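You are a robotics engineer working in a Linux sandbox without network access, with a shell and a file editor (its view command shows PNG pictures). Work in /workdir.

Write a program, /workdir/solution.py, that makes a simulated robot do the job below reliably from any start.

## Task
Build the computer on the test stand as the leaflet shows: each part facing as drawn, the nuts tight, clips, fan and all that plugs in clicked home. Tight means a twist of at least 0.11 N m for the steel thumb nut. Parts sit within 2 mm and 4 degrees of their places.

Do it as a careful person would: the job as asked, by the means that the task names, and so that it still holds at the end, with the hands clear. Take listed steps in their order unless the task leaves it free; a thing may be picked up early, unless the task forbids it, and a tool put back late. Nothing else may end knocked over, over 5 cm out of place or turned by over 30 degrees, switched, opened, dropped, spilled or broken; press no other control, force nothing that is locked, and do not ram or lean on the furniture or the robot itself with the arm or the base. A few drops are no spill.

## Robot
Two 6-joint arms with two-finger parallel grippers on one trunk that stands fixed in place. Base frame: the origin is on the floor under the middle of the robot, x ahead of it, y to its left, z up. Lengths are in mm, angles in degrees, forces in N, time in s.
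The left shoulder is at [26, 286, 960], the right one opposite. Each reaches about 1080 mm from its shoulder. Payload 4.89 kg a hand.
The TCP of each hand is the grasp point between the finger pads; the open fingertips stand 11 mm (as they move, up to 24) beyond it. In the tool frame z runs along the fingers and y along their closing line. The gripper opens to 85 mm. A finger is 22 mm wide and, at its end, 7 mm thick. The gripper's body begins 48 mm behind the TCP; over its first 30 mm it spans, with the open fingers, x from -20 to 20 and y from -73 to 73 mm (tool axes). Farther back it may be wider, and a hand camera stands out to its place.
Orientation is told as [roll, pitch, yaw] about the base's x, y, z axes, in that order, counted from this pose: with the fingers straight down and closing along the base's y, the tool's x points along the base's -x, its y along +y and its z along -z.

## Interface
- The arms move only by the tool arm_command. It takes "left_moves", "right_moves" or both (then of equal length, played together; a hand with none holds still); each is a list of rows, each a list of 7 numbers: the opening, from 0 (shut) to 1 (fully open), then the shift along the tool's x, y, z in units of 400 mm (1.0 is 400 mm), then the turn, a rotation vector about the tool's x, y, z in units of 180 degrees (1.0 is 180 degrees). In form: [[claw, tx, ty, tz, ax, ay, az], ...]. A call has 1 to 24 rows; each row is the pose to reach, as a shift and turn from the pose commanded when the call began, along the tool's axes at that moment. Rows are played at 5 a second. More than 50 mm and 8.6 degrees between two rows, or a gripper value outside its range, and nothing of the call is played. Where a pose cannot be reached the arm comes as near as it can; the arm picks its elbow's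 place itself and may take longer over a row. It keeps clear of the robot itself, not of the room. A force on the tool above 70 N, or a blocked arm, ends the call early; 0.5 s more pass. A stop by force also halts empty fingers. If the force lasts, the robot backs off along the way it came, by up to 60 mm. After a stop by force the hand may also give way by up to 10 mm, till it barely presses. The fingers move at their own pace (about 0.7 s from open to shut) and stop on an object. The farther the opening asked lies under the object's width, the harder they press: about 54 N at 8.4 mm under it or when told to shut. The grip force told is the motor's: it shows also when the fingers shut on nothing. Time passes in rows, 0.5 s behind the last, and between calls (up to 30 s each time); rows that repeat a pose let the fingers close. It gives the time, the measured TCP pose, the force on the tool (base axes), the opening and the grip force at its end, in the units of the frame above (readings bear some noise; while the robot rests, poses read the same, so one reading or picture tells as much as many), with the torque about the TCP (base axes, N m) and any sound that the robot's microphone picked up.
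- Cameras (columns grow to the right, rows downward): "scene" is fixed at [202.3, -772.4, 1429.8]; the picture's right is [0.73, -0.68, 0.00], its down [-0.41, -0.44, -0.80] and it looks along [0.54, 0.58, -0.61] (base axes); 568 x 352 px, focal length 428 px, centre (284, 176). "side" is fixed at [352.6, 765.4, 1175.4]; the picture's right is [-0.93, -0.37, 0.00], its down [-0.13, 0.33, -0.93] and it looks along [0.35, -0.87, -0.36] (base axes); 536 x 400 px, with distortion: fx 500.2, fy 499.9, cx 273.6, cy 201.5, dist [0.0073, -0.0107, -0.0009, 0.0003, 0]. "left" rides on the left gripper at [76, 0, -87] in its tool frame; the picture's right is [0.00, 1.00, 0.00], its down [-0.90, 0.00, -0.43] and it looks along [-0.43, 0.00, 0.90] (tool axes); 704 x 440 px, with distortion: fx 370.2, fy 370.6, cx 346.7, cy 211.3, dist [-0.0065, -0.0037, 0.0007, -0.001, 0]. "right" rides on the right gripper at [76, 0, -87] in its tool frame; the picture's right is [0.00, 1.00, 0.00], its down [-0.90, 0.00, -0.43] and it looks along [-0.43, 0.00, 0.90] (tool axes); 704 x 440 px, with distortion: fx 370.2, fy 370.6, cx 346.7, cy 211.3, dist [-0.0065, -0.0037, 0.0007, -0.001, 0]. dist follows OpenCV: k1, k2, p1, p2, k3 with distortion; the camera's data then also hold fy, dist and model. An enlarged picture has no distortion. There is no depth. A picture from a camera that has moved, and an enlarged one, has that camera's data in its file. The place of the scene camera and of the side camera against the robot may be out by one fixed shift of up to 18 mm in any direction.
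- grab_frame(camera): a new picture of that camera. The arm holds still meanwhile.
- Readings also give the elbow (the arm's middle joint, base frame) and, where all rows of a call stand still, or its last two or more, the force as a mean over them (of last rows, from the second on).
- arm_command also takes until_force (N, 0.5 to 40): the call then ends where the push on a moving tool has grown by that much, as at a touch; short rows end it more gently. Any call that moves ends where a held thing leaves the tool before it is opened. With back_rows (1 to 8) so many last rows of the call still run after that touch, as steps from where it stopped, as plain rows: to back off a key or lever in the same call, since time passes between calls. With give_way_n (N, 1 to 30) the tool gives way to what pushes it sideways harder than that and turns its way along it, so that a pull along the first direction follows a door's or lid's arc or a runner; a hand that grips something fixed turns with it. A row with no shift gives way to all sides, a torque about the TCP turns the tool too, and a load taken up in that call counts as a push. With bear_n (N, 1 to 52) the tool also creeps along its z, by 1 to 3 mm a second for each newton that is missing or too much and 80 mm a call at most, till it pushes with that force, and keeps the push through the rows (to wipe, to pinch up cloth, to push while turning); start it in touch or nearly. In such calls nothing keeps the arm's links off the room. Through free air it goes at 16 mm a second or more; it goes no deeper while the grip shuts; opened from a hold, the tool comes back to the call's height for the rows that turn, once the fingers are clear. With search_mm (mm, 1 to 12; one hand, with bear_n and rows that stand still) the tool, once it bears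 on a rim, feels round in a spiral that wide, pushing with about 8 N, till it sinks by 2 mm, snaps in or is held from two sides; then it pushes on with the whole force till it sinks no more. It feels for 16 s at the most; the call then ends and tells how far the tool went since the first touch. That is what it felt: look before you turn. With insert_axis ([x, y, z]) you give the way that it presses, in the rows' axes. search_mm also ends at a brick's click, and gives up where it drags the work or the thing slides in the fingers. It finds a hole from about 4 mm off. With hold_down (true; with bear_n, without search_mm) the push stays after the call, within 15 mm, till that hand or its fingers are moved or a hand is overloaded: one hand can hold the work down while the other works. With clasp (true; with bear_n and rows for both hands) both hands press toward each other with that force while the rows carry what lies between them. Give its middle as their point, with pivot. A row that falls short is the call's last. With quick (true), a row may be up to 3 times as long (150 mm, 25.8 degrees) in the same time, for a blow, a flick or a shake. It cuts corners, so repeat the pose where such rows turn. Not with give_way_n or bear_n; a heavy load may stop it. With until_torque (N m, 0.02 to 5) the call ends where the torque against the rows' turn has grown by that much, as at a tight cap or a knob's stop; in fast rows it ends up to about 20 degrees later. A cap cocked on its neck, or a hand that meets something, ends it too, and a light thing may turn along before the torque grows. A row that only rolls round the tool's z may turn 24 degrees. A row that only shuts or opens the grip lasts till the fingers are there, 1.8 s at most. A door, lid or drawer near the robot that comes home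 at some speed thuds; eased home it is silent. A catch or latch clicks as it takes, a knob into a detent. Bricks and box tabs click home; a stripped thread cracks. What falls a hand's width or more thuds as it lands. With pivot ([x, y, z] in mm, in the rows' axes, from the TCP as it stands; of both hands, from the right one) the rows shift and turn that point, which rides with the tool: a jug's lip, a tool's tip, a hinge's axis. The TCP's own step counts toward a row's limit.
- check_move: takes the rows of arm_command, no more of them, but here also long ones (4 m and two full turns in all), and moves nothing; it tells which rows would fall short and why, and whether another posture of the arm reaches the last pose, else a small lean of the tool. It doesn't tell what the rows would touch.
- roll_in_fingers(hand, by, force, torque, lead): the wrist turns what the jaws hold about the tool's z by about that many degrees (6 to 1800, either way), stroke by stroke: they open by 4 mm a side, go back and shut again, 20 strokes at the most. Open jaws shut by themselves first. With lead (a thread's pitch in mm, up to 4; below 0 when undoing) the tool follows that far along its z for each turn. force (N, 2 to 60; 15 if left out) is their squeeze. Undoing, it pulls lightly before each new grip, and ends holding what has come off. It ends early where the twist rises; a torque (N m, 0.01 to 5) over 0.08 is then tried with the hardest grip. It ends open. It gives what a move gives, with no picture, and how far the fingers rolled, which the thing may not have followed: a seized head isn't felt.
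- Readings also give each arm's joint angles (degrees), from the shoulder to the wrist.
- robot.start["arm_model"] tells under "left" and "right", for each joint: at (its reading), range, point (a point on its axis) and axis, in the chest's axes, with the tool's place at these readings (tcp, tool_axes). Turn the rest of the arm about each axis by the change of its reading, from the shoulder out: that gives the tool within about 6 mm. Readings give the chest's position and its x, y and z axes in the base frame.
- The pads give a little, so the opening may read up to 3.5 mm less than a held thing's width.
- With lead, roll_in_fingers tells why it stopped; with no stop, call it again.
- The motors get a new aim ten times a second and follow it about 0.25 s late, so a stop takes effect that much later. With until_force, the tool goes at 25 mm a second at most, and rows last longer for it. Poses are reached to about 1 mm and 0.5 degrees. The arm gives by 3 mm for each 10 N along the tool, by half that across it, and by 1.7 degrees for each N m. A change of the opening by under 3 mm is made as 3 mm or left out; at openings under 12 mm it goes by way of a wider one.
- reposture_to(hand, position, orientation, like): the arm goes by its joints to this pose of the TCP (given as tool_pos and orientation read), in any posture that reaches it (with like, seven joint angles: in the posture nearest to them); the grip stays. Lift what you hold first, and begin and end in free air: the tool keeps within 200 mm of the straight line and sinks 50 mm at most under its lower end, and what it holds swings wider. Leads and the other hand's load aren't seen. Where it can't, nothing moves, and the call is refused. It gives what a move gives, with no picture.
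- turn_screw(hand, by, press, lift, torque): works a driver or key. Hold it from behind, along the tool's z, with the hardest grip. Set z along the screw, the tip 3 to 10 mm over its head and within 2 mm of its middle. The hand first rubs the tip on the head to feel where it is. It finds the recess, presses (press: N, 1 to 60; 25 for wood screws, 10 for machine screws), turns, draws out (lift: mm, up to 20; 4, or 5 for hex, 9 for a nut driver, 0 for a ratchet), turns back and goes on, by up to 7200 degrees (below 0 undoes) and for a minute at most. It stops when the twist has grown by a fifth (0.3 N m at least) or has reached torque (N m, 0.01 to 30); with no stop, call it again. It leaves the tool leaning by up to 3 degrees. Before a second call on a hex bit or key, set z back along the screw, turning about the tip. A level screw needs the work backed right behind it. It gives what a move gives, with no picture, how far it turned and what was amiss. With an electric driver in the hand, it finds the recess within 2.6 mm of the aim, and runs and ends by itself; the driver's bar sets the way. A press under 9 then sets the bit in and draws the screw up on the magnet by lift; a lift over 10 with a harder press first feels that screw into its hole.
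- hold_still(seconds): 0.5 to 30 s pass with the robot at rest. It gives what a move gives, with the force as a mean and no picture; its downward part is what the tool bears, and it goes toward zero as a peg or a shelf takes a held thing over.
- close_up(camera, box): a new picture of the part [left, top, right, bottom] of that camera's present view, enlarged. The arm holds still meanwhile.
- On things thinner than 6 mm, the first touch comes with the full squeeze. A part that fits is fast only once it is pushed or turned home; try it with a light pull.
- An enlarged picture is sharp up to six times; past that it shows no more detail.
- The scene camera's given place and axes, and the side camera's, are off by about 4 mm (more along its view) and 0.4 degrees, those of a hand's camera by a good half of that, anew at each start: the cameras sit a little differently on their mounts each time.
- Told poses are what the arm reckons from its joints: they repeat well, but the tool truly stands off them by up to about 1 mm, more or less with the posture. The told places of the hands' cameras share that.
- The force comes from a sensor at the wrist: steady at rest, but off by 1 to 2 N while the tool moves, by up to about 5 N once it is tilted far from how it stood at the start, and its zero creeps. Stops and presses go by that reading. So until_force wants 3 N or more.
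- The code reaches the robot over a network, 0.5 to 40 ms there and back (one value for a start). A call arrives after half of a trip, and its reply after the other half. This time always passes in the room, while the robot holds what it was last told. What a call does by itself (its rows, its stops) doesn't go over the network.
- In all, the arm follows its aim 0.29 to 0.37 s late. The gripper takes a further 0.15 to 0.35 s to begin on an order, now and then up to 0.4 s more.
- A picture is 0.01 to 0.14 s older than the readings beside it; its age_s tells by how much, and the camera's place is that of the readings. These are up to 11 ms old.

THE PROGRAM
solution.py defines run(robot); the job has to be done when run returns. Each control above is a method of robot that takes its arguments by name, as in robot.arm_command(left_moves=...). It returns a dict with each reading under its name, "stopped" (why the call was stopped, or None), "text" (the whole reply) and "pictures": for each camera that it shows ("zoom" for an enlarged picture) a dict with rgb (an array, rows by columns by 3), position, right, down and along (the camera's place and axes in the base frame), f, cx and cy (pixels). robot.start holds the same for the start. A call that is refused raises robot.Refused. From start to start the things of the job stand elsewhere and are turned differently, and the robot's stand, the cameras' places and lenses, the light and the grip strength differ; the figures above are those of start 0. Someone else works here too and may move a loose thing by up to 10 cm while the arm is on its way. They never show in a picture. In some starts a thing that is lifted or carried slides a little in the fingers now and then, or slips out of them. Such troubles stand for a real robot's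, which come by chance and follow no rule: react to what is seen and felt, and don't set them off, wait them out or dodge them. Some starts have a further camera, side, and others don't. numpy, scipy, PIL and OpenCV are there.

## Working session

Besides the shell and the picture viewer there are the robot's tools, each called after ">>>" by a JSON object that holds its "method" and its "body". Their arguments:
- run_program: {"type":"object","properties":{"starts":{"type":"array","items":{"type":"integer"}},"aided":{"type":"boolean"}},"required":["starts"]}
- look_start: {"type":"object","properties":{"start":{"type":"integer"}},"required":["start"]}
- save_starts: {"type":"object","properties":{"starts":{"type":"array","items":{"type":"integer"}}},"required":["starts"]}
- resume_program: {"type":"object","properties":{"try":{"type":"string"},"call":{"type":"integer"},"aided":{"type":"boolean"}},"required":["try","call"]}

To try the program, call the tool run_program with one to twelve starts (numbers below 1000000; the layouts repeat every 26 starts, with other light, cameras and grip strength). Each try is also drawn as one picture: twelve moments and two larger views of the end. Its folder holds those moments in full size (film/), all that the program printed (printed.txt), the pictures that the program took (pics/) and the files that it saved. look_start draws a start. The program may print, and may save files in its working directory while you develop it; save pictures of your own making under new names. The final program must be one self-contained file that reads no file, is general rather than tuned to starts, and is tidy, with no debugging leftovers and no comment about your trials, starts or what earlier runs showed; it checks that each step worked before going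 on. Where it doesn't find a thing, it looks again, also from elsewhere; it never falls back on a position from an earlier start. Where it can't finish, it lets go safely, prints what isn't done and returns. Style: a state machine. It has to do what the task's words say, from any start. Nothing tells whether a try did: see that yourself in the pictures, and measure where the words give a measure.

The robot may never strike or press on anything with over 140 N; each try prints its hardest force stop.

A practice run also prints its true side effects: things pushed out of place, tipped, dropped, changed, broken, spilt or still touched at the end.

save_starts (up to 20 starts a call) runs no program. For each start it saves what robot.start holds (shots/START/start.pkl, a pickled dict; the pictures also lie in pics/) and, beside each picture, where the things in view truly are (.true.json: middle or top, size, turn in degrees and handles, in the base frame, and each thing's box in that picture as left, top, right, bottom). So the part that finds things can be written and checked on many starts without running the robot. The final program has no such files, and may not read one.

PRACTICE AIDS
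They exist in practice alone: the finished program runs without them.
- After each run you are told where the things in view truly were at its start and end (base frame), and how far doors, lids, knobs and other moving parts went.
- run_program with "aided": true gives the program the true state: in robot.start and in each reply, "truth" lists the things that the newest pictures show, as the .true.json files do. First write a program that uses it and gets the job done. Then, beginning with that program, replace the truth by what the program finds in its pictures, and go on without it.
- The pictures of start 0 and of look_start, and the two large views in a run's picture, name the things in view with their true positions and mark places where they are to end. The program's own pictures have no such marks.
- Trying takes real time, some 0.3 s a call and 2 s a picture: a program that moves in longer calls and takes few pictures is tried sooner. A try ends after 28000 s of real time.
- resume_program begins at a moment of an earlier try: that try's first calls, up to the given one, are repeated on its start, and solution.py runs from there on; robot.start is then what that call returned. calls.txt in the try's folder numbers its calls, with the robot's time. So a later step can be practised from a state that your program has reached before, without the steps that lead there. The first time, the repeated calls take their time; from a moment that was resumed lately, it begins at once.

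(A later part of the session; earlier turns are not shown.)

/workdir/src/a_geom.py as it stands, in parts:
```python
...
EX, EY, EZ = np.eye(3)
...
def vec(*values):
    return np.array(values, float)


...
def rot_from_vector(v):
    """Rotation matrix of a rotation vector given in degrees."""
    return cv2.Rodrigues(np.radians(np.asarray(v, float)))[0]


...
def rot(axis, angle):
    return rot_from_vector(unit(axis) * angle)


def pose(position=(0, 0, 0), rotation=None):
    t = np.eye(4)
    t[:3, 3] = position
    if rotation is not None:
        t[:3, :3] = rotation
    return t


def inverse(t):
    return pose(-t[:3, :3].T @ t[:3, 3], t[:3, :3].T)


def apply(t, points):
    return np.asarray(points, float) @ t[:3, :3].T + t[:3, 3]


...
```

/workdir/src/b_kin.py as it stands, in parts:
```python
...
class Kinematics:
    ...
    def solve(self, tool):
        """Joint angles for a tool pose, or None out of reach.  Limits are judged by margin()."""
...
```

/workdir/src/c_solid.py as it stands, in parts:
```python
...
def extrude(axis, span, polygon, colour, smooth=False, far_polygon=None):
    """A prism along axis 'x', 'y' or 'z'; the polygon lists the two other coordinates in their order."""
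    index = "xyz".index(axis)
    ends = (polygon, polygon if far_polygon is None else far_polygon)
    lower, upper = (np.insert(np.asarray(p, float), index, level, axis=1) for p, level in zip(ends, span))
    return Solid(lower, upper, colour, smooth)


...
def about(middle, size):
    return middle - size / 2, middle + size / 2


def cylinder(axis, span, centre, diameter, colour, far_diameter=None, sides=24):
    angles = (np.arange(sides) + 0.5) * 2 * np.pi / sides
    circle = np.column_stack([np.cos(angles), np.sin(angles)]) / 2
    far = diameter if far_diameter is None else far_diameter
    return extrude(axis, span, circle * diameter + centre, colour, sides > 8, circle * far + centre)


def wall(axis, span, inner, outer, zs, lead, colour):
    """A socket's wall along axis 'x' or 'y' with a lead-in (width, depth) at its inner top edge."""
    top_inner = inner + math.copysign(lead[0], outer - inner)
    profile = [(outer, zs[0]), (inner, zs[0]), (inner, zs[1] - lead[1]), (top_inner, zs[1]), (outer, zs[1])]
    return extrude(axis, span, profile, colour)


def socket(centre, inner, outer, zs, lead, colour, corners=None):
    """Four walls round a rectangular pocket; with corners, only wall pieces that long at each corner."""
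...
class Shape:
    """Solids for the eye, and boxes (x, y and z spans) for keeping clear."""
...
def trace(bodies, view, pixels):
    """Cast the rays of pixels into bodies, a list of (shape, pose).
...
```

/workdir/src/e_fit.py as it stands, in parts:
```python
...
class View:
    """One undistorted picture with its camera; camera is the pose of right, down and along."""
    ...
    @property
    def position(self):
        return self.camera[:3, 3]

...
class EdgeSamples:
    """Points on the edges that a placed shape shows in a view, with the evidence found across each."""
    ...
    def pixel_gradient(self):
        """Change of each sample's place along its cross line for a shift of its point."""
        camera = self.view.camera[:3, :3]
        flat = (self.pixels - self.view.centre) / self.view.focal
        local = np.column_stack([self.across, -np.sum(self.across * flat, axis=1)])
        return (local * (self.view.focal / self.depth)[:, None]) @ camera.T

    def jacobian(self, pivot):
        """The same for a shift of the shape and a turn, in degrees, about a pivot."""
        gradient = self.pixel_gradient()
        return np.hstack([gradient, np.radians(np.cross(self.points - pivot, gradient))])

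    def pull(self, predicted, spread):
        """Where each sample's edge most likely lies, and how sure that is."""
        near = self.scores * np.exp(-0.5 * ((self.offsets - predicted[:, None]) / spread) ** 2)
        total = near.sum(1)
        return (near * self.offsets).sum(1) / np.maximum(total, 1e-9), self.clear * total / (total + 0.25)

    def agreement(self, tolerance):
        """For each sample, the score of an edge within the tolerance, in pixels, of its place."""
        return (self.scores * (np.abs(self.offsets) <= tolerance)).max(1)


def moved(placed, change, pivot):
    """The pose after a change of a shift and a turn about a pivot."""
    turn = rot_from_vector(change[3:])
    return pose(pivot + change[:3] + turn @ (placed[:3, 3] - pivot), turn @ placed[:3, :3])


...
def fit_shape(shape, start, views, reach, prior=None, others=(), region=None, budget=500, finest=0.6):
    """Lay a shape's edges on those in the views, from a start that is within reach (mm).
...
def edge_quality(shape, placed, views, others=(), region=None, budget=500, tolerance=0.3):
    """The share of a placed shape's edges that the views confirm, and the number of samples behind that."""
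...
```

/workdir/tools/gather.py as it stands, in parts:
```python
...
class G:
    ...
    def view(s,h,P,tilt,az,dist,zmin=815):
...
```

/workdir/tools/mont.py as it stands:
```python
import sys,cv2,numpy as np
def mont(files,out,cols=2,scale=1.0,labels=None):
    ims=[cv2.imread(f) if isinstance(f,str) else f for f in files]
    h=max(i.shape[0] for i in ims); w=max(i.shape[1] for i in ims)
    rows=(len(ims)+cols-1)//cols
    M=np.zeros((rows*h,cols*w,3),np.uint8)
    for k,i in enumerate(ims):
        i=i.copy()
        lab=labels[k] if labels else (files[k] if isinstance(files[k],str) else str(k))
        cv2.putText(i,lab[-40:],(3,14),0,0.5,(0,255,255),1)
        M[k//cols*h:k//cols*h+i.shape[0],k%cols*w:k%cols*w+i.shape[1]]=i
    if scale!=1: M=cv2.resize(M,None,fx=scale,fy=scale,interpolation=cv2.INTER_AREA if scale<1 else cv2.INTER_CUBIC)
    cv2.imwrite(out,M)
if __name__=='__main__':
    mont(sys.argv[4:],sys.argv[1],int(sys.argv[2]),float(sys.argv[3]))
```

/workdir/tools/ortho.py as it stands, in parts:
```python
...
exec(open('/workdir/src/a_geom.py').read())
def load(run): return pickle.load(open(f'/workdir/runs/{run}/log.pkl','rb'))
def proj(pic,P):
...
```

View /workdir/v/b.png

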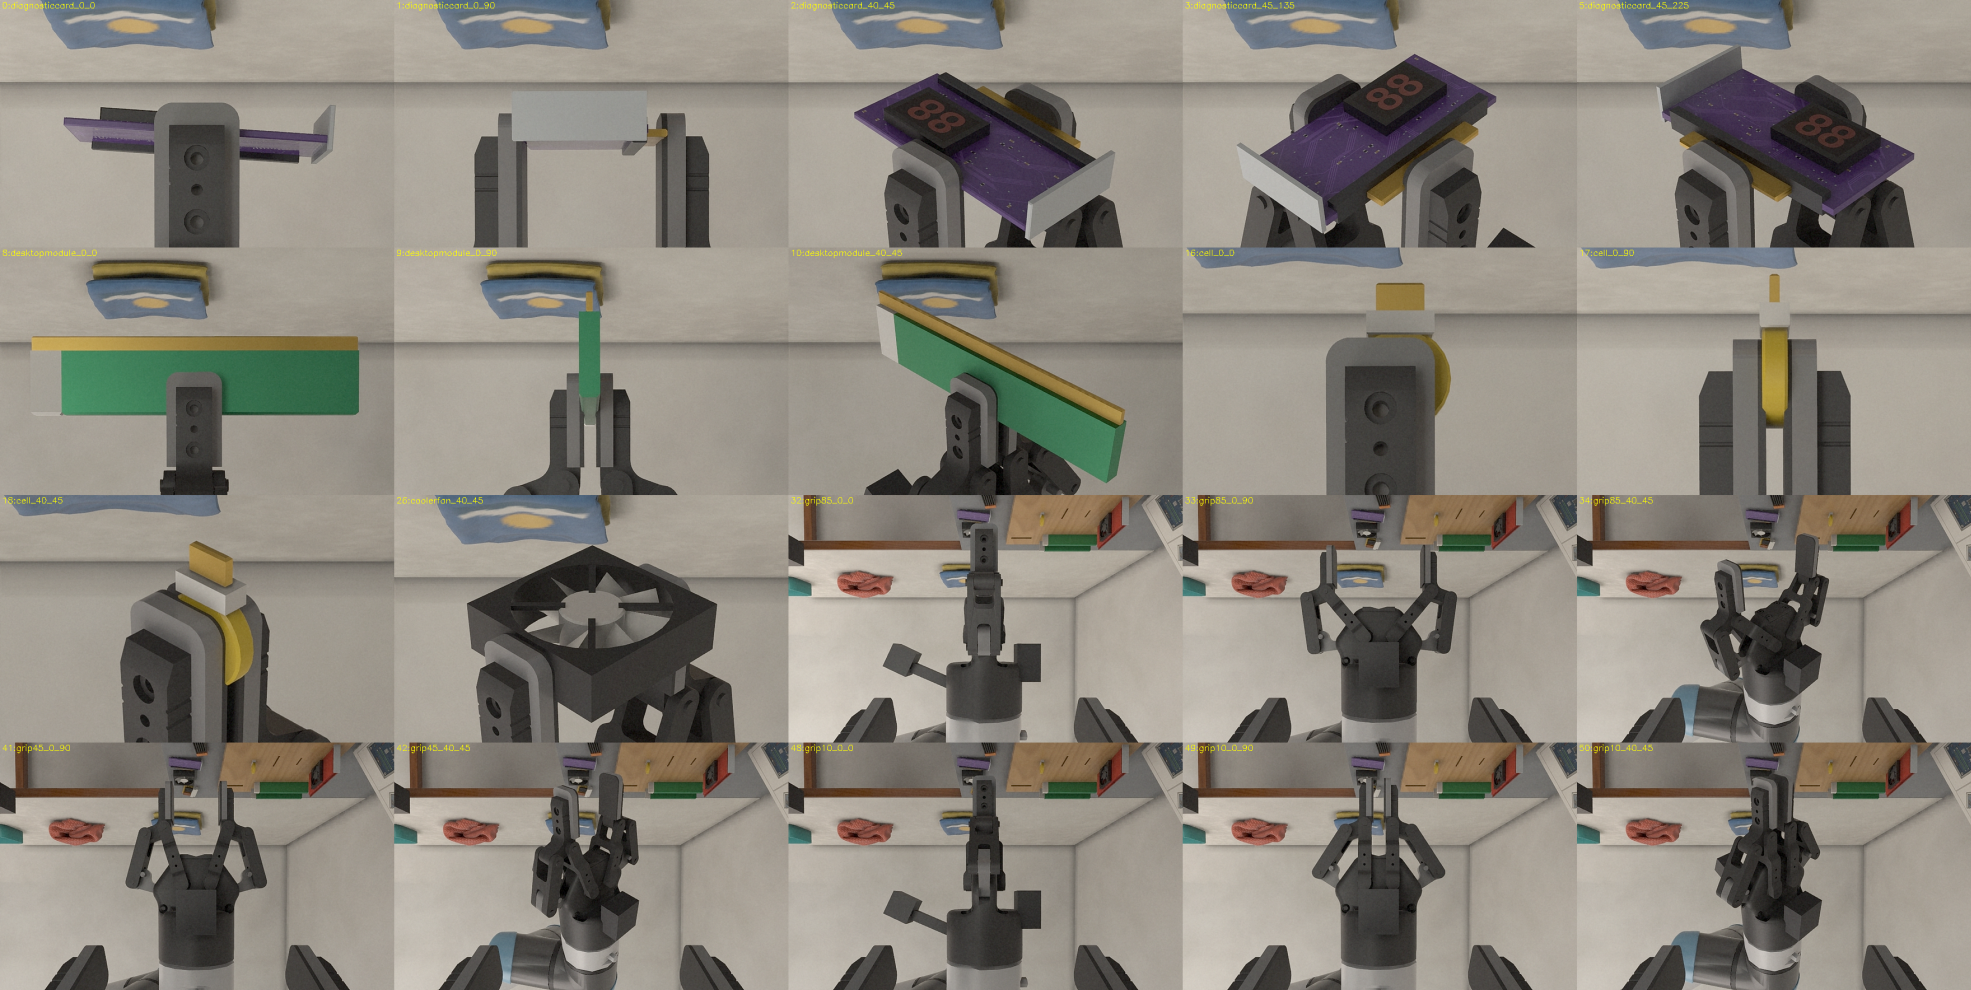

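View /workdir/v/a.png

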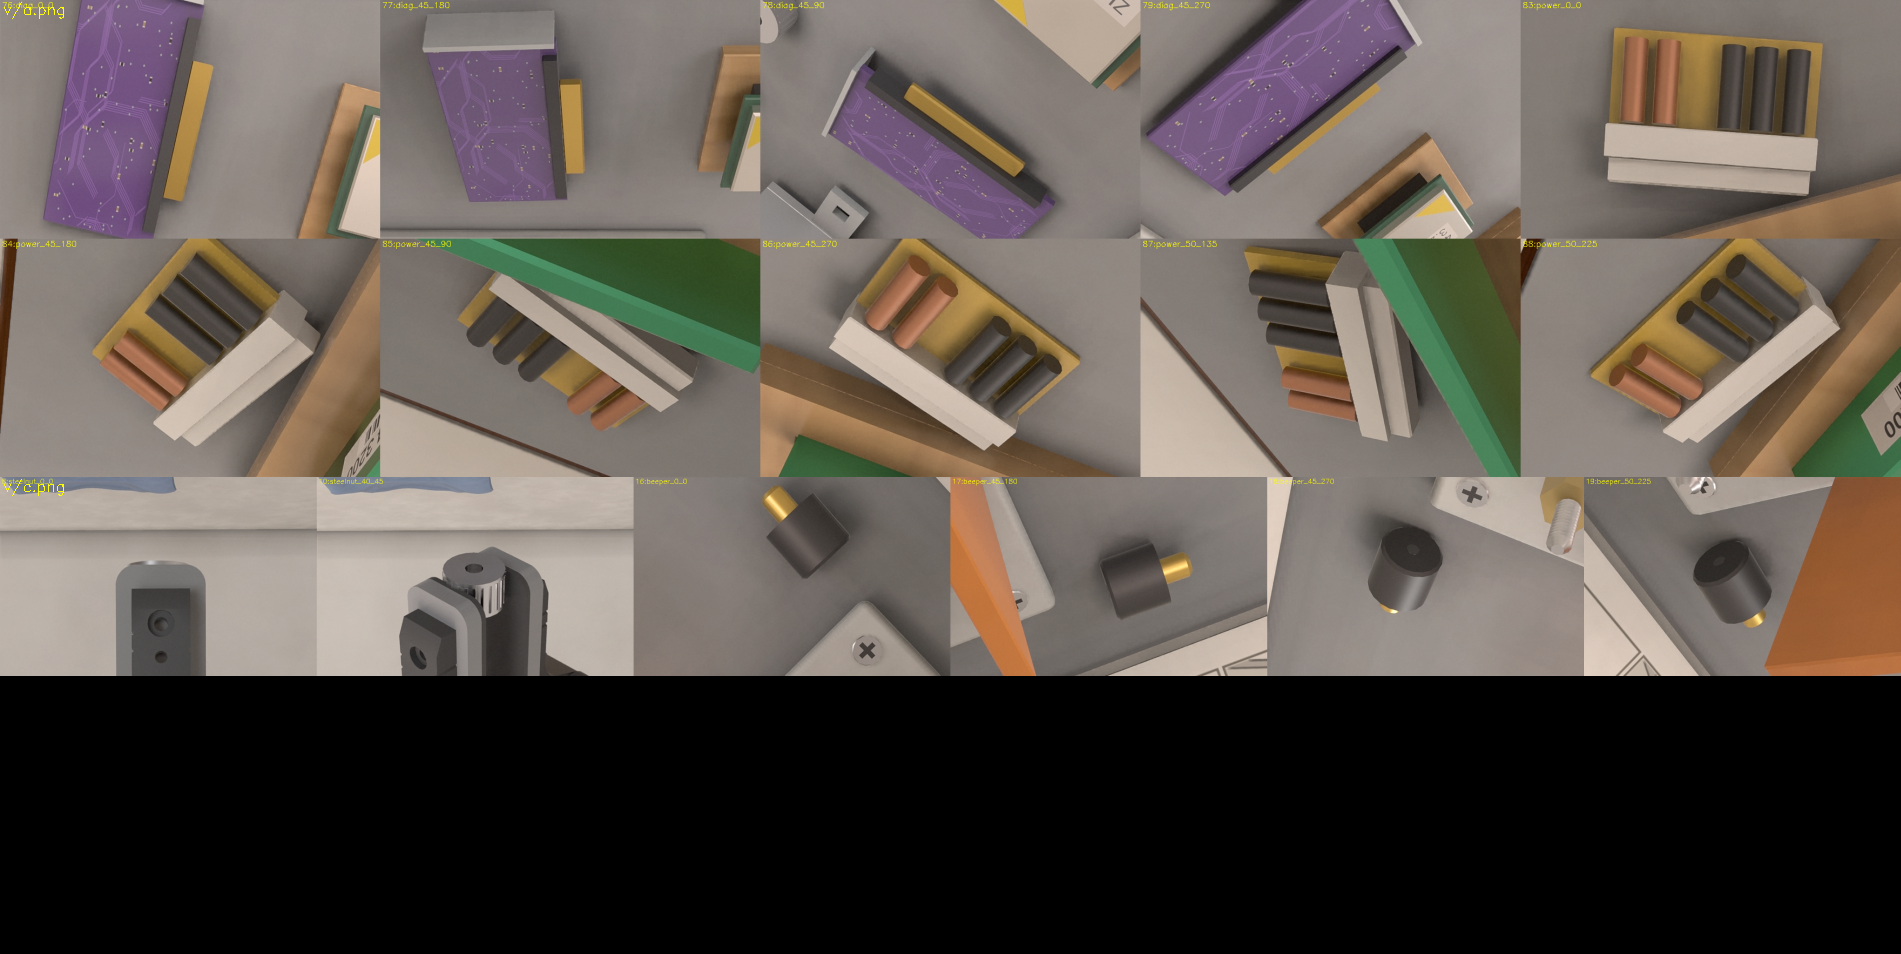

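```bash
cd /workdir; cat > src/d_models.py <<'E'


# ----------------------------------------------------------------------------
# The parts.  Each part's axes are the board's once it is fitted; its origin is the middle of what plugs in.
# Colours are given for a picture that is balanced so that the bench top is mid grey.
# ----------------------------------------------------------------------------

BENCH = (128, 128, 128)
BLACK = (62, 62, 62)
HOLE = (40, 40, 40)
WHITE = (195, 195, 195)
PLATE = (185, 185, 183)
STEEL = (170, 170, 172)
ALUMINIUM = (165, 168, 172)
BRASS = (165, 140, 80)
GOLD = (180, 150, 65)
YELLOW = (200, 180, 60)
ORANGE = (205, 130, 65)
COPPER = (170, 110, 80)
WOOD = (175, 140, 95)
BOARD_BLUE = (72, 100, 135)
CLIP_BLUE = (65, 120, 190)
SLOT_RED = (175, 60, 55)
SLOT_GREEN = (70, 145, 80)
SLOT_PURPLE = (135, 85, 175)
CARD_RED = (140, 70, 65)
CARD_GREEN = (65, 110, 70)
CARD_PURPLE = (100, 70, 135)
CARD_GOLD = (155, 130, 55)
MEMORY_GREEN = (60, 135, 90)
CHIP_GREEN = (65, 100, 80)
PAD_GREY = (110, 110, 112)
FINGER_GREY = (55, 55, 57)

BOARD_THICKNESS = P(2.0)
BOARD_HOLES = list(itertools.product((-103.0, 103.0), (-83.0, 83.0)))
PROCESSOR_AT = (P(-22.0), P(49.0))
STUD_SPACING = P(94.0)
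STICK_AT = (P(-40.0), P(-1.5))
MEMORY_AT = [(P(53.0), P(12.0)), (P(74.0), P(12.0))]
POWER_AT = (P(102.0), P(5.0))
NETWORK_AT = (P(-51.0), P(-31.3))
GRAPHICS_AT = (P(-25.5), P(-56.7))
DIAGNOSTIC_AT = (P(-40.5), P(-84.5))
CELL_AT = (P(28.5), P(-84.0))
BEEPER_AT = (P(71.0), P(-79.0))


def square(size):
    return about(0, size)


def slab(centre, size, zs, colour):
    return box(about(centre[0], size[0]), about(centre[1], size[1]), zs, colour)


def decal(level):
    return level - 0.03, level + 0.03


def board_shape():
    solids = [box(square(226), square(186), (-BOARD_THICKNESS, 0), BOARD_BLUE),
              box((P(-113.0), P(-93.0)), (P(-3.0), P(60.0)), (0, P(28.0)), ALUMINIUM)]
    for hole in BOARD_HOLES:
        solids += [cylinder("z", decal(0), hole, P(12.0), WHITE), cylinder("z", decal(0.03), hole, P(5.0), HOLE)]
    socket_top = P(3.0)
    solids.append(slab(PROCESSOR_AT, (P(45.0), P(45.0)), (0, socket_top), BLACK))
    inner, outer, leg = P(38.5), P(45.0), P(11.0)
    solids += socket(PROCESSOR_AT, (inner, inner), (outer, outer), (socket_top, P(7.0)), (P(1.5), P(2.0)), WHITE,
                     (leg, leg))
    corner, side = vec(P(-57.7), P(13.7)), P(13.0)
    solids.append(extrude("z", decal(0), [corner, corner + (side, 0), corner + (0, side)], YELLOW))
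    shoulder, stud_top, stud = P(12.0), P(26.0), P(5.0)
    for sign in (-0.5, 0.5):
        centre = (PROCESSOR_AT[0] + sign * STUD_SPACING, PROCESSOR_AT[1])
        solids += [cylinder("z", (0, shoulder), centre, P(10.0), BRASS, sides=6),
                   cylinder("z", (shoulder, stud_top - 1.5), centre, stud, STEEL),
                   cylinder("z", (stud_top - 1.5, stud_top), centre, stud, STEEL, P(2.5))]
    solids.append(slab(STICK_AT, (P(76.0), P(18.0)), (0, P(2.0)), BLACK))
    solids += socket(STICK_AT, (P(81.0), P(23.0)), (P(86.5), P(29.0)), (0, P(6.0)), (P(1.5), P(2.0)), BLACK,
                     (P(9.0), P(8.0)))
    solids.append(box((P(-87.0), P(-84.0)), about(STICK_AT[1], P(22.0)), (0, P(8.0)), ORANGE))
    sink, sink_size, sink_base, sink_top = (P(26.0), P(-13.0)), P(22.0), P(3.0), P(18.0)
    solids.append(slab(sink, (sink_size, sink_size), (0, sink_base), BLACK))
    solids += [slab((sink[0] + k * P(3.3), sink[1]), (P(1.2), sink_size), (sink_base, sink_top), BLACK)
               for k in range(-3, 4)]
    length, outside, rail, post = P(134.0), P(142.0), P(6.0), P(15.0)
    for centre in MEMORY_AT:
        solids += socket(centre, (P(3.0), length), (P(8.5), outside), (0, rail), (P(1.2), P(2.0)), BLACK)
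        for sign, colour in ((-0.5, WHITE), (0.5, BLACK)):
            solids.append(wall("x", about(centre[0], P(8.5)), centre[1] + sign * length, centre[1] + sign * outside,
                               (rail, post), (P(1.5), P(2.5)), colour))
    solids += socket(POWER_AT, (P(8.0), P(51.0)), (P(14.0), P(57.0)), (0, P(7.0)), (P(1.5), P(2.0)), WHITE)
    solids.append(slab(POWER_AT, (8, 51), (0, P(1.0)), BLACK))
    slots = ((NETWORK_AT, P(27.0), SLOT_GREEN), (GRAPHICS_AT, P(82.0), SLOT_RED),
             (DIAGNOSTIC_AT, P(41.0), SLOT_PURPLE), (CELL_AT, P(11.0), YELLOW))
    for centre, length, colour in slots:
        solids += socket(centre, (length, P(3.0)), (length + P(6.0), P(9.0)), (0, P(7.0)), (P(1.2), P(2.0)), colour)
        solids.append(slab(centre, (length, 3), (0, 1), HOLE))
    ring_top = P(7.0)
    solids += [cylinder("z", (0, ring_top), BEEPER_AT, P(13.0), WHITE),
               cylinder("z", decal(ring_top), BEEPER_AT, P(5.5), BENCH)]
    solids += [cylinder("z", (0, P(8.0)), (P(-66.5) + k * P(12.0), P(87.0)), P(6.5), STEEL, sides=16) for k in range(8)]
    solids += [slab((P(-80.0), y), (P(8.0), P(8.0)), (0, P(5.0)), BLACK) for y in (P(18.5), P(30.5), P(66.5))]
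    return Shape(solids)


def stand_shape():
    """The test stand; its origin lies on the bench under the middle of the four studs."""
    top, shoulder, tip, stud = P(6.0), P(18.0), P(31.0), P(4.0)
    solids = [box((P(-125.0), P(125.0)), (P(-105.0), P(105.0)), (0, top), PLATE),
              box((P(-120.0), P(-117.0)), (P(-3.0), P(62.0)), (top, P(50.0)), ORANGE)]
    for hole in BOARD_HOLES:
        solids += [cylinder("z", (top, shoulder), hole, P(10.0), BRASS, sides=6),
                   cylinder("z", (shoulder, tip - 1.5), hole, stud, STEEL),
                   cylinder("z", (tip - 1.5, tip), hole, stud, STEEL, P(2.0))]
    return Shape(solids)


def nut_shape():
    size, height, face = P(15.8), P(10.0), P(15.0)
    return Shape([cylinder("z", (0, 0.4), (0, 0), face, STEEL, size),
                  cylinder("z", (0.4, height - 0.4), (0, 0), size, STEEL),
                  cylinder("z", (height - 0.4, height), (0, 0), size, STEEL, face),
                  cylinder("z", (-0.03, height + 0.03), (0, 0), P(4.4), HOLE, sides=16)])


def processor_shape():
    size, board, lid, top = P(37.5), P(1.8), P(32.5), P(5.0)
    corner, side = vec(-1, -1) * P(14.8), P(12.5)
    return Shape([box(square(size), square(size), (0, board), CHIP_GREEN),
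                  box(square(lid), square(lid), (board, top), WHITE),
                  extrude("z", decal(top), [corner, corner + (side, 0), corner + (0, side)], YELLOW)])


def stick_shape():
    length, width, joint, base, top = P(80.0), P(22.0), P(-32.0), P(5.0), P(10.0)
    fin = P(1.8)
    solids = [box((-length / 2, joint), square(width), (0, top), ORANGE),
              box((joint, length / 2), square(width), (0, base), BLACK)]
    solids += [box((joint, length / 2), about(k * (width - fin) / 5, fin), (base, top), BLACK)
               for k in np.arange(6) - 2.5]
    return Shape(solids)


def cooler_shape():
    size, pad, base, deck, top, fin = P(58.0), P(30.0), P(2.0), P(6.0), P(30.0), P(1.0)
    ear = (P(2.0), P(5.0))
    solids = [box(square(pad), square(pad), (0, base), COPPER), box(square(size), square(size), (base, deck), ALUMINIUM)]
    solids += [box(about(k * (size - fin) / 16, fin), square(size), (deck, top), ALUMINIUM) for k in range(-8, 9)]
    for sign in (-1, 1):
        solids += [box((sign * size / 2, sign * P(54.0)), square(P(16.0)), ear, ALUMINIUM),
                   slab((sign * P(47.0), 0), (P(6.0), P(6.0)), (ear[0] - 0.03, ear[1] + 0.03), BLACK)]
    inner, outer, leg = P(51.0), P(58.0), P(11.0)
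    solids += socket((0, 0), (inner, inner), (outer, outer), (top, P(36.0)), (P(1.5), P(2.0)), BLACK, (leg, leg))
    return Shape(solids)


def clip_shape():
    length, neck, bevel, body, head = P(34.0), P(22.0), P(32.5), P(12.5), P(13.0)
    return Shape([cylinder("z", (0, neck), (0, 0), body, CLIP_BLUE),
                  cylinder("z", (neck, bevel), (0, 0), head, CLIP_BLUE),
                  cylinder("z", (bevel, length), (0, 0), head, CLIP_BLUE, P(10.5)),
                  cylinder("z", decal(0), (0, 0), P(5.5), (20, 40, 70), sides=16)])


def fan_shape():
    size, height = P(50.0), P(15.0)
    return Shape([box(square(size), square(size), (0, height), BLACK),
                  cylinder("z", decal(height), (0, 0), P(44.0), PAD_GREY),
                  cylinder("z", decal(height + 0.03), (0, 0), P(19.0), WHITE)])


def memory_shape():
    length, thickness, plug, top, end = P(133.0), P(6.5), P(5.5), P(32.0), P(-54.0)
    return Shape([box(square(P(2.0)), square(length), (0, plug), GOLD),
                  box(square(thickness), (end, length / 2), (plug, top), MEMORY_GREEN),
                  box(square(thickness), (-length / 2, end), (plug, top), WHITE)])


def power_shape():
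    plug, base, top, back, front = P(6.0), P(14.0), P(38.0), P(-4.0), P(-2.2)
    solids = [box(square(P(7.0)), square(P(50.0)), (0, plug), WHITE),
              box(square(P(10.5)), square(P(52.0)), (plug, base), WHITE),
              box((back, front), square(P(52.0)), (base, top), CARD_GOLD),
              box(decal(back), square(P(44.0)), (P(17.0), P(35.0)), WHITE)]
    for y, colour in ((P(-20.0), COPPER), (P(-12.0), COPPER), (P(4.0), BLACK), (P(12.0), BLACK), (P(20.0), BLACK)):
        solids.append(cylinder("z", (P(15.0), P(35.0)), (P(1.0), y), P(5.7), colour, sides=16))
    return Shape(solids)


def card_solids(plug, xs, strip, top, bracket, colour):
    """What the cards share: plug, board, the black strip over the plug and the bracket (x, y and z spans)."""
    foot = P(6.0)
    return [box(square(plug), square(P(2.0)), (0, foot), GOLD),
            box(xs, square(P(1.8)), (foot, top), colour),
            box(strip, square(P(6.0)), (foot, P(9.5)), BLACK),
            box(*bracket, ALUMINIUM)]


def network_shape():
    bracket = (P(-36.0), P(-35.0)), (P(-11.0), P(1.0)), (P(6.0), P(44.0))
    solids = card_solids(P(26.0), (P(-35.0), P(35.0)), (P(-31.0), P(31.0)), P(44.0), bracket, CARD_GREEN)
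    return Shape(solids + [box((P(-34.0), P(-17.0)), (P(-9.0), -0.9), (P(18.0), P(34.0)), STEEL),
                           box((P(0.0), P(13.0)), (P(-2.5), -0.9), (P(19.0), P(32.0)), BLACK)])


def graphics_shape():
    bracket = (P(-61.0), P(-60.0)), (P(-13.0), P(1.0)), (P(6.0), P(58.0))
    solids = card_solids(P(81.0), (P(-60.0), P(60.0)), (P(-56.0), P(56.0)), P(58.0), bracket, CARD_RED)
    shroud, fan = P(-5.0), P(-13.0)
    middle, size = (P(0.0), P(33.0)), P(40.0)
    return Shape(solids + [box((P(-55.0), P(55.0)), (shroud, -0.9), (P(12.0), P(55.0)), SLOT_RED),
                           box(about(middle[0], size), (fan, shroud), about(middle[1], size), BLACK)])


def diagnostic_shape():
    bracket = (P(-36.0), P(-35.0)), (P(-11.0), P(1.0)), (P(6.0), P(40.0))
    solids = card_solids(P(40.0), (P(-35.0), P(35.0)), (P(-31.0), P(31.0)), P(40.0), bracket, CARD_PURPLE)
    return Shape(solids + [box((P(3.0), P(27.0)), (P(-5.0), -0.9), (P(18.0), P(33.0)), BLACK)])


def cell_shape():
    plug, base = P(5.5), P(10.5)
    return Shape([box(square(P(10.0)), square(P(2.0)), (0, plug), GOLD),
                  box(square(P(14.0)), square(P(6.0)), (plug, base), WHITE),
                  cylinder("y", square(P(4.7)), (0, P(20.0)), P(20.0), YELLOW, sides=32)])


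def beeper_shape():
    pin = P(6.0)
    return Shape([cylinder("z", (0, 1), (0, 0), P(3.0), GOLD, 5, sides=16),
                  cylinder("z", (1, pin), (0, 0), P(5.0), GOLD, sides=16),
                  cylinder("z", (pin, P(17.5)), (0, 0), P(12.0), BLACK)])


def fingertip_reach(opening):
    """How far the fingertips stand beyond the TCP."""
    return math.sqrt(57.5 ** 2 - (opening / 2 - 5.7) ** 2) - 33.2


def finger_shape(opening):
    """The two finger pads and their backs, in the tool's frame."""
    tip, half, radius = fingertip_reach(opening) + P(0.0), P(11.0), P(5.0)
    arc = [(half - radius + radius * math.cos(a), tip - radius + radius * math.sin(a))
           for a in np.radians(np.linspace(0, 90, 5))]
    outline = [(half, tip - 37.5)] + arc + [(-x, z) for x, z in arc[::-1]] + [(-half, tip - 37.5)]
    face, pad, back = opening / 2 + P(0.0), P(6.5), P(13.5)
    solids = []
    for sign in (-1, 1):
        solids.append(extrude("y", (sign * face, sign * (face + pad)), outline, PAD_GREY))
        profile = [(pad, -45), (pad, P(-6.0)), (back - P(3.0), P(-6.0)), (back, P(-10.0)), (back, -45)]
        solids.append(extrude("x", square(P(14.5)), [(sign * (face + y), tip + z) for y, z in profile], FINGER_GREY))
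    return Shape(solids)
E
cat > tools/lib.py <<'E'
"""loads the sources with fit parameters P(..) live"""
import re,pickle,sys,time
W='/workdir/'
class PVs(list):
    used=set()
    def __getitem__(s,i): s.used.add(i); return list.__getitem__(s,i)
MSRC=open(W+'src/d_models.py').read()
_m=list(re.finditer(r'\bP\((-?[\d.]+)\)',MSRC))
PV=PVs(float(m.group(1)) for m in _m)
_c=iter(range(9999))
MCODE=compile(re.sub(r'\bP\((-?[\d.]+)\)',lambda m:f'PV[{next(_c)}]',MSRC),'models','exec')
for f in('a_geom','b_kin','c_solid'): exec(compile(open(W+f'src/{f}.py').read(),f,'exec'))
exec(MCODE)
exec(compile(open(W+'src/e_fit.py').read(),'e_fit','exec'))
def remodel(): exec(MCODE,globals())
def write_params():
    it=iter(list(PV)); open(W+'src/d_models.py','w').write(re.sub(r'\bP\((-?[\d.]+)\)',lambda m:'P(%.1f)'%next(it),MSRC))
def pline(i): return MSRC.count('\n',0,_m[i].start())+1
_L={}
def load(run):
    if run not in _L: _L[run]=pickle.load(open(W+f'runs/{run}/log.pkl','rb'))
    return _L[run]
def campose(p): return pose(p['position'],Rotation.from_matrix(np.column_stack([p['right'],p['down'],p['along']])).as_matrix())
def mkview(l,gain=(1,1,1)):
    p=l['pic']; v=View(p['rgb'].astype(np.float32)*np.float32(gain),p['f'],(p['cx'],p['cy']),campose(p)); return v
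def overlay(view,bodies,scale=1.0,gamma=0.75):
    im=(255*np.clip(view.rgb[:,:,::-1]/255.,0,1)**gamma).astype(np.uint8)
    im=cv2.resize(im,None,fx=scale,fy=scale,interpolation=cv2.INTER_AREA if scale<1 else cv2.INTER_CUBIC)
    for k,(sh,T) in enumerate(bodies):
        s=EdgeSamples(sh,T,view,0.3,[b for j,b in enumerate(bodies) if j!=k],budget=4000)
        if not s.count: continue
        a=s.agreement(1.5)
        for p,g in zip((s.pixels+0.5)*scale-0.5,a):
            x,y=int(round(p[0])),int(round(p[1]))
            if 0<=y<im.shape[0] and 0<=x<im.shape[1]: im[y,x]=(0,255,0) if g>0.25 else (0,0,255)
    return im
sys.path.insert(0,W+'tools')
from mont import mont
E
python - <<'E'
import sys; sys.path.insert(0,'/workdir/tools')
from lib import *
for r,i in(('010_start0',57),('010_start0',60),('010_start2',1),('010_start2',57),('011_start0',16)):
    im=load(r)[i]['pic']['rgb']; print(r,im.shape,np.median(im.reshape(-1,3),0),im[400:430,20:60].mean((0,1)))
t=time.time(); b=board_shape(); print(time.time()-t,len(b.solids))
import json
for s in(0,2,8):
    d=json.load(open(f'/workdir/shots/{s}/pics/000_scene.true.json'))
    for t in d['things']: print(s,t['name'],t['centre'],t['size'],t['yaw'],t['tilt'])
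E
```

```text
010_start0 (442, 704, 3) [111.  97.  88.] [133.935       92.98        57.63166667]
010_start0 (442, 704, 3) [100.  91.  86.] [86.7425     72.43416667 58.51166667]
010_start2 (442, 704, 3) [72. 81. 92.] [153.70666667 158.33416667 149.66083333]
010_start2 (442, 704, 3) [145. 113.  82.] [117.6825     103.74333333  86.02166667]
011_start0 (442, 704, 3) [90. 81. 75.] [101.7125      88.42416667  81.72666667]
0.017584562301635742 94
0 mainboard [836.0, 263.0, 766.0] [226.0, 186.0, 30.0] 94.0 5
0 processor [699.0, 20.0, 756.0] [38.0, 38.0, 6.0] 1.0 0
0 finned cooler [685.0, -168.0, 758.0] [108.0, 58.0, 36.0] 89.0 0
0 steel thumb nut [649.0, 299.0, 745.0] [16.0, 16.0, 10.0] 78.0 0
0 steel thumb nut [627.0, -105.0, 745.0] [16.0, 16.0, 10.0] 45.0 0
0 steel thumb nut [637.0, 115.0, 745.0] [16.0, 16.0, 10.0] 32.0 0
0 steel thumb nut [632.0, -62.0, 745.0] [16.0, 16.0, 10.0] 166.0 0
0 storage stick [693.0, -298.0, 745.0] [80.0, 22.0, 10.0] -86.0 0
0 cooler clip [807.0, -142.0, 752.0] [13.0, 13.0, 34.0] 101.0 90
0 cooler clip [638.0, 160.0, 746.0] [13.0, 13.0, 34.0] 169.0 90
0 cooler fan [676.0, -454.0, 747.0] [50.0, 50.0, 15.0] 30.0 0
0 desktop memory module [890.0, -453.0, 764.0] [6.0, 133.0, 32.0] -90.0 0
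0 desktop memory module [890.0, -491.0, 764.0] [6.0, 133.0, 32.0] -90.0 0
0 power module [924.0, -538.0, 745.0] [11.0, 52.0, 38.0] -109.0 96
0 network card [1029.0, -461.0, 744.0] [72.0, 12.0, 44.0] -151.0 90
0 graphics card [719.0, -553.0, 748.0] [122.0, 15.0, 58.0] -20.0 90
2 mainboard [885.0, 155.0, 769.0] [226.0, 186.0, 30.0] -90.0 0
2 processor [690.0, 4.0, 756.0] [38.0, 38.0, 6.0] -3.0 0
2 finned cooler [663.0, -100.0, 758.0] [108.0, 58.0, 36.0] -90.0 0
2 steel thumb nut [887.0, -117.0, 751.0] [16.0, 16.0, 10.0] 159.0 0
2 steel thumb nut [767.0, 187.0, 745.0] [16.0, 16.0, 10.0] -64.0 0
2 steel thumb nut [684.0, 327.0, 745.0] [16.0, 16.0, 10.0] -120.0 0
2 steel thumb nut [627.0, 28.0, 745.0] [16.0, 16.0, 10.0] 48.0 0
2 storage stick [701.0, -306.0, 745.0] [80.0, 22.0, 10.0] -92.0 0
2 cooler clip [750.0, 29.0, 746.0] [13.0, 13.0, 34.0] 65.0 90
2 cooler clip [768.0, 233.0, 746.0] [13.0, 13.0, 34.0] -136.0 90
2 cooler fan [675.0, -208.0, 747.0] [50.0, 50.0, 15.0] 158.0 0
2 desktop memory module [890.0, -453.0, 764.0] [6.0, 133.0, 32.0] -90.0 0
2 desktop memory module [890.0, -491.0, 764.0] [6.0, 133.0, 32.0] -90.0 0
2 power module [662.0, -407.0, 745.0] [11.0, 52.0, 38.0] 160.0 96
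2 network card [670.0, -545.0, 744.0] [72.0, 12.0, 44.0] 176.0 90
2 graphics card [816.0, -142.0, 754.0] [122.0, 15.0, 58.0] 93.0 90
8 mainboard [873.0, 128.0, 769.0] [226.0, 186.0, 30.0] -94.0 0
8 processor [689.0, -21.0, 756.0] [38.0, 38.0, 6.0] -26.0 0
8 finned cooler [647.0, -134.0, 758.0] [108.0, 58.0, 36.0] 146.0 0
8 steel thumb nut [628.0, -25.0, 745.0] [16.0, 16.0, 10.0] -38.0 0
8 steel thumb nut [679.0, 253.0, 757.0] [16.0, 16.0, 10.0] 111.0 0
8 steel thumb nut [802.0, -151.0, 751.0] [16.0, 16.0, 10.0] 63.0 0
8 storage stick [685.0, -299.0, 745.0] [80.0, 22.0, 10.0] 101.0 0
8 cooler clip [699.0, 302.0, 746.0] [13.0, 13.0, 34.0] -30.0 90
8 cooler clip [645.0, 291.0, 746.0] [13.0, 13.0, 34.0] -84.0 90
8 cooler fan [650.0, -443.0, 747.0] [50.0, 50.0, 15.0] -92.0 0
8 desktop memory module [890.0, -453.0, 764.0] [6.0, 133.0, 32.0] -90.0 0
8 desktop memory module [890.0, -491.0, 764.0] [6.0, 133.0, 32.0] -90.0 0
8 power module [662.0, -526.0, 745.0] [11.0, 52.0, 38.0] 170.0 96
8 network card [906.0, -141.0, 750.0] [72.0, 12.0, 44.0] 158.0 90
8 graphics card [941.0, -352.0, 777.0] [122.0, 15.0, 58.0] -90.0 0
8 diagnostic card [655.0, -380.0, 744.0] [72.0, 12.0, 40.0] 174.0 90
```

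```bash
cd /workdir; cat > tools/pfit.py <<'E'
import sys; sys.path.insert(0,'/workdir/tools')
import lib
from lib import *
import os
CF=W+'tools/pfit_cache.pkl'
C=pickle.load(open(CF,'rb')) if os.path.exists(CF) else {'mount':{},'pose':{},'view':{}}
def save(): pickle.dump(C,open(CF,'wb'))
GAIN={'010_start0':128/vec(119,106,100),'011_start0':128/vec(119,106,100),'010_start2':128/vec(107,106,101),'011_start2':128/vec(107,106,101),'011_start8':128/vec(112,106,98)}
def dpose(d): return pose(d[:3],rot_from_vector(d[3:6]))
class Group:
    def __init__(s,name,run,idx,init,holder=None,others=()):
        s.name,s.run,s.idx,s.holder,s.others=name,run,list(idx),holder,others
        s.key=(name,run,s.idx[0]); s.L=[load(run)[i] for i in s.idx]
        s.views=[mkview(l,GAIN.get(run,1.15)) for l in s.L]
        s.told=[(inverse(l['tool'][holder]) if holder else np.eye(4))@v.camera for l,v in zip(s.L,s.views)]
        s.f0=[v.focal for v in s.views]; s.mk=(run,s.L[0]['hand']); C['mount'].setdefault(s.mk,np.zeros(7))
        s.init=init
        s.opening=s.L[0]['opening'][holder] if holder else None
        if holder and name!='finger':
            for v in s.views: v.blockers=[(lib.finger_shape(s.opening),np.eye(4))]
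        s.update()
    def shape(s): return lib.finger_shape(s.opening) if s.name=='finger' else getattr(lib,s.name+'_shape')()
    def update(s):
        m=C['mount'][s.mk]
        for i,v,t,f in zip(s.idx,s.views,s.told,s.f0):
            v.camera=t@dpose(m)@dpose(C['view'].get((s.run,i),np.zeros(6))); v.focal=f*(1+m[6])
    @property
    def T(s): return C['pose'][s.key]
    def start(s,reach=5,force=False):
        if s.key in C['pose'] and not force: return s
        inits=s.init if isinstance(s.init,list) else [s.init]; sh=s.shape()
        F=sorted((fit_shape(sh,T,s.views[:8],reach,budget=200,finest=1.5) for T in inits),key=lambda f:-f.quality)
        print(s.name,'start q',[round(f.quality,2) for f in F[:5]],np.round(F[0].pose[:3,3],1)); C['pose'][s.key]=F[0].pose if s.name!='finger' else np.eye(4)
        return s
    def show(s,sel=None,cols=3,scale=0.9,out='v/a.png'):
        sh=s.shape(); sel=sel or range(len(s.views))
        ims=[overlay(s.views[k],[(sh,s.T)],scale) for k in sel]
        if out: mont(ims,W+out,cols,1,[str(s.idx[k]) for k in sel])
        return ims
def joint(groups,reaches,fit_params=True,psig=1.0,mount_sig=1,verbose=True):
    PV.used.clear(); remodel(); top=set(PV.used); PV.used.clear()
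    base=[g.shape() for g in groups]; cand=sorted(PV.used|top) if fit_params else []
    D={}
    for i in cand:
        v=list.__getitem__(PV,i); PV[i]=v+0.05; remodel()
        d=[(g.shape().edge_ends-b.edge_ends)/0.05 for g,b in zip(groups,base)]; PV[i]=v
        if max(np.abs(x).max() for x in d)>1e-6: D[i]=d
    remodel(); ids=list(D); n=len(ids); p0=np.array([list.__getitem__(PV,i) for i in ids])
    Dg=[np.stack([D[i][k] for i in ids],-1) if n else None for k in range(len(groups))]
    mks=sorted({g.mk for g in groups}); vks=sorted({(g.run,i) for g in groups for i in g.idx})
    oG=n; oM=oG+6*len(groups); oV=oM+7*len(mks); N=oV+6*len(vks)
    for reach in reaches:
        sig=np.r_[[psig]*n,np.concatenate([[1e-3]*6 if g.name=='finger' else [10.]*6 for g in groups]),np.tile(np.r_[[3.]*3,[.4]*3,0.004]*mount_sig,len(mks)),np.tile([.2]*3+[.05]*3,len(vks))]
        cur=np.r_[np.array([list.__getitem__(PV,i) for i in ids])-p0,np.zeros(6*len(groups)),np.concatenate([C['mount'][k] for k in mks]),np.concatenate([C['view'].get(k,np.zeros(6)) for k in vks])]
        terms=[];piv=[]
        for k,g in enumerate(groups):
            sh=g.shape(); pv=apply(g.T,sh.centre); piv.append(pv)
            for i,v in zip(g.idx,g.views):
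                s=EdgeSamples(sh,g.T,v,reach,g.others,budget=1200)
                if s.count<5: continue
                Jc=-s.jacobian(v.position); R=v.camera[:3,:3]; Jc=np.hstack([Jc[:,:3]@R,Jc[:,3:]@R])
                Jf=np.sum((s.pixels-v.centre)*s.across,1)[:,None]
                J=[s.jacobian(pv),Jc,Jf,Jc]; m=oM+7*mks.index(g.mk); w=oV+6*vks.index((g.run,i))
                col=list(range(oG+6*k,oG+6*k+6))+list(range(m,m+7))+list(range(w,w+6))
                if n:
                    d=Dg[k][s.edge]; d=d[:,0]*(1-s.share)[:,None,None]+d[:,1]*s.share[:,None,None]
                    J=[np.einsum('sk,skp->sp',s.pixel_gradient()@g.T[:3,:3],d)]+J; col=list(range(n))+col
                terms.append((s,np.hstack(J),np.array(col)))
        x=np.zeros(N)
        for spread in np.geomspace(0.6*reach,0.6*reach/3.5,6):
            A=np.diag(sig**-2.); b=-cur*sig**-2.
            for s,J,col in terms:
                px=max(spread*s.view.focal/np.median(s.depth),0.9*s.stride)
                found,sure=s.pull(J@x[col],px); w=sure/px**2*0.3
                A[np.ix_(col,col)]+=J.T@(J*w[:,None]); b[col]+=J.T@(w*found)
            x=np.linalg.solve(A,b)
        for j,i in enumerate(ids): PV[i]=list.__getitem__(PV,i)+x[j]
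        remodel()
        for k,g in enumerate(groups): C['pose'][g.key]=moved(g.T,x[oG+6*k:oG+6*k+6],piv[k])
        for j,k in enumerate(mks): C['mount'][k]=C['mount'][k]+x[oM+7*j:oM+7*j+7]
        for j,k in enumerate(vks): C['view'][k]=C['view'].get(k,np.zeros(6))+x[oV+6*j:oV+6*j+6]
        for g in groups: g.update()
    sd=np.sqrt(np.diag(np.linalg.inv(A)))
    if verbose:
        for k in mks: print('mount',k,np.round(C['mount'][k][:6],2),round(C['mount'][k][6],4))
        print('view rms',np.round(np.sqrt(np.mean([C['view'][k]**2 for k in vks],0)),3))
        for g in groups: print(g.name,'q',np.round(edge_quality(g.shape(),g.T,g.views,g.others),2),np.round(g.T[:3,3],2),np.round(Rotation.from_matrix(g.T[:3,:3]).as_euler('xyz',degrees=True),2))
        last=None
        for j,i in enumerate(ids):
            if pline(i)!=last: last=pline(i); print('\n L%d'%last if j else ' L%d'%last,end='')
            print(' %g>%.2f%s'%(round(p0[j],1),list.__getitem__(PV,i),'?' if sd[j]>0.3*psig else ''),end='')
        print()
def yawp(x,y,z,yaw,R=np.eye(3)): return pose([x,y,z],rot(EZ,yaw)@R)
def colours(groups):
    acc={}
    names={tuple(map(float,v)):k for k,v in vars(lib).items() if k.isupper() and isinstance(v,tuple) and len(v)==3 and all(isinstance(a,int) for a in v)}
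    for g in groups:
        sh=g.shape()
        for v in g.views:
            px=np.stack(np.meshgrid(np.arange(2,v.width-2,5),np.arange(2,v.height-2,5)),-1).reshape(-1,2)
            d,o,c,nr=trace([(sh,g.T)]+v.blockers,v,px.astype(float)); rgb=v.rgb[px[:,1],px[:,0]]
            for col in np.unique(c[o==0],axis=0):
                m=(o==0)&(c==col).all(1)
                for nm,mm in(('up',m&(nr[:,2]>0.8)),('side',m&(np.abs(nr[:,2])<0.3))):
                    acc.setdefault((g.name,names.get(tuple(col),str(col))),{}).setdefault(nm,[]).append(rgb[mm])
    for k,a in acc.items():
        print(k,*[f"{nm} {np.round(np.median(np.vstack(x),0)).astype(int)}" for nm,x in a.items() if len(np.vstack(x))>10])
E
cat > /tmp/f1.py <<'E'
import sys; sys.path.insert(0,'/workdir/tools')
from pfit import *
g=Group('stand','010_start0',range(22),yawp(865,-125,740,-90)).start(6)
t=time.time()
joint([g],[8,6,4,3,2,1.5,1,0.6],psig=4)
print(time.time()-t)
colours([g]); g.show([0,1,2,4,7,15],3,0.9); save(); write_params()
E
python /tmp/f1.py
```

```text
stand start q [0.34] [ 863.  -118.6  737.3]
mount ('010_start0', 'right') [-0.59  0.45  1.81 -0.42 -0.05 -0.1 ] 0.0024
view rms [0.109 0.161 0.248 0.041 0.05  0.035]
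stand q [7.7000e-01 1.1646e+04] [ 864.85 -119.45  743.69] [-0.000e+00  6.000e-02 -9.004e+01]
 L110 6>1.49 18>13.64 31>22.13 4>3.94
 L111 -125>-124.70 125>124.83 -105>-104.69 105>104.14
 L112 -120>-121.93 -117>-117.93 -3>-13.75 62>68.87 50>47.60
 L114 10>9.99
 L116 2>-4.17
2.111436367034912
('stand', 'BRASS') up [132 112  64] side [125 106  60]
('stand', 'STEEL') up [143 144 140] side [148 150 145]
('stand', 'PLATE') up [177 181 177] side [134 134 127]
('stand', 'ORANGE') up [187 105  50] side [129  71  35]
```

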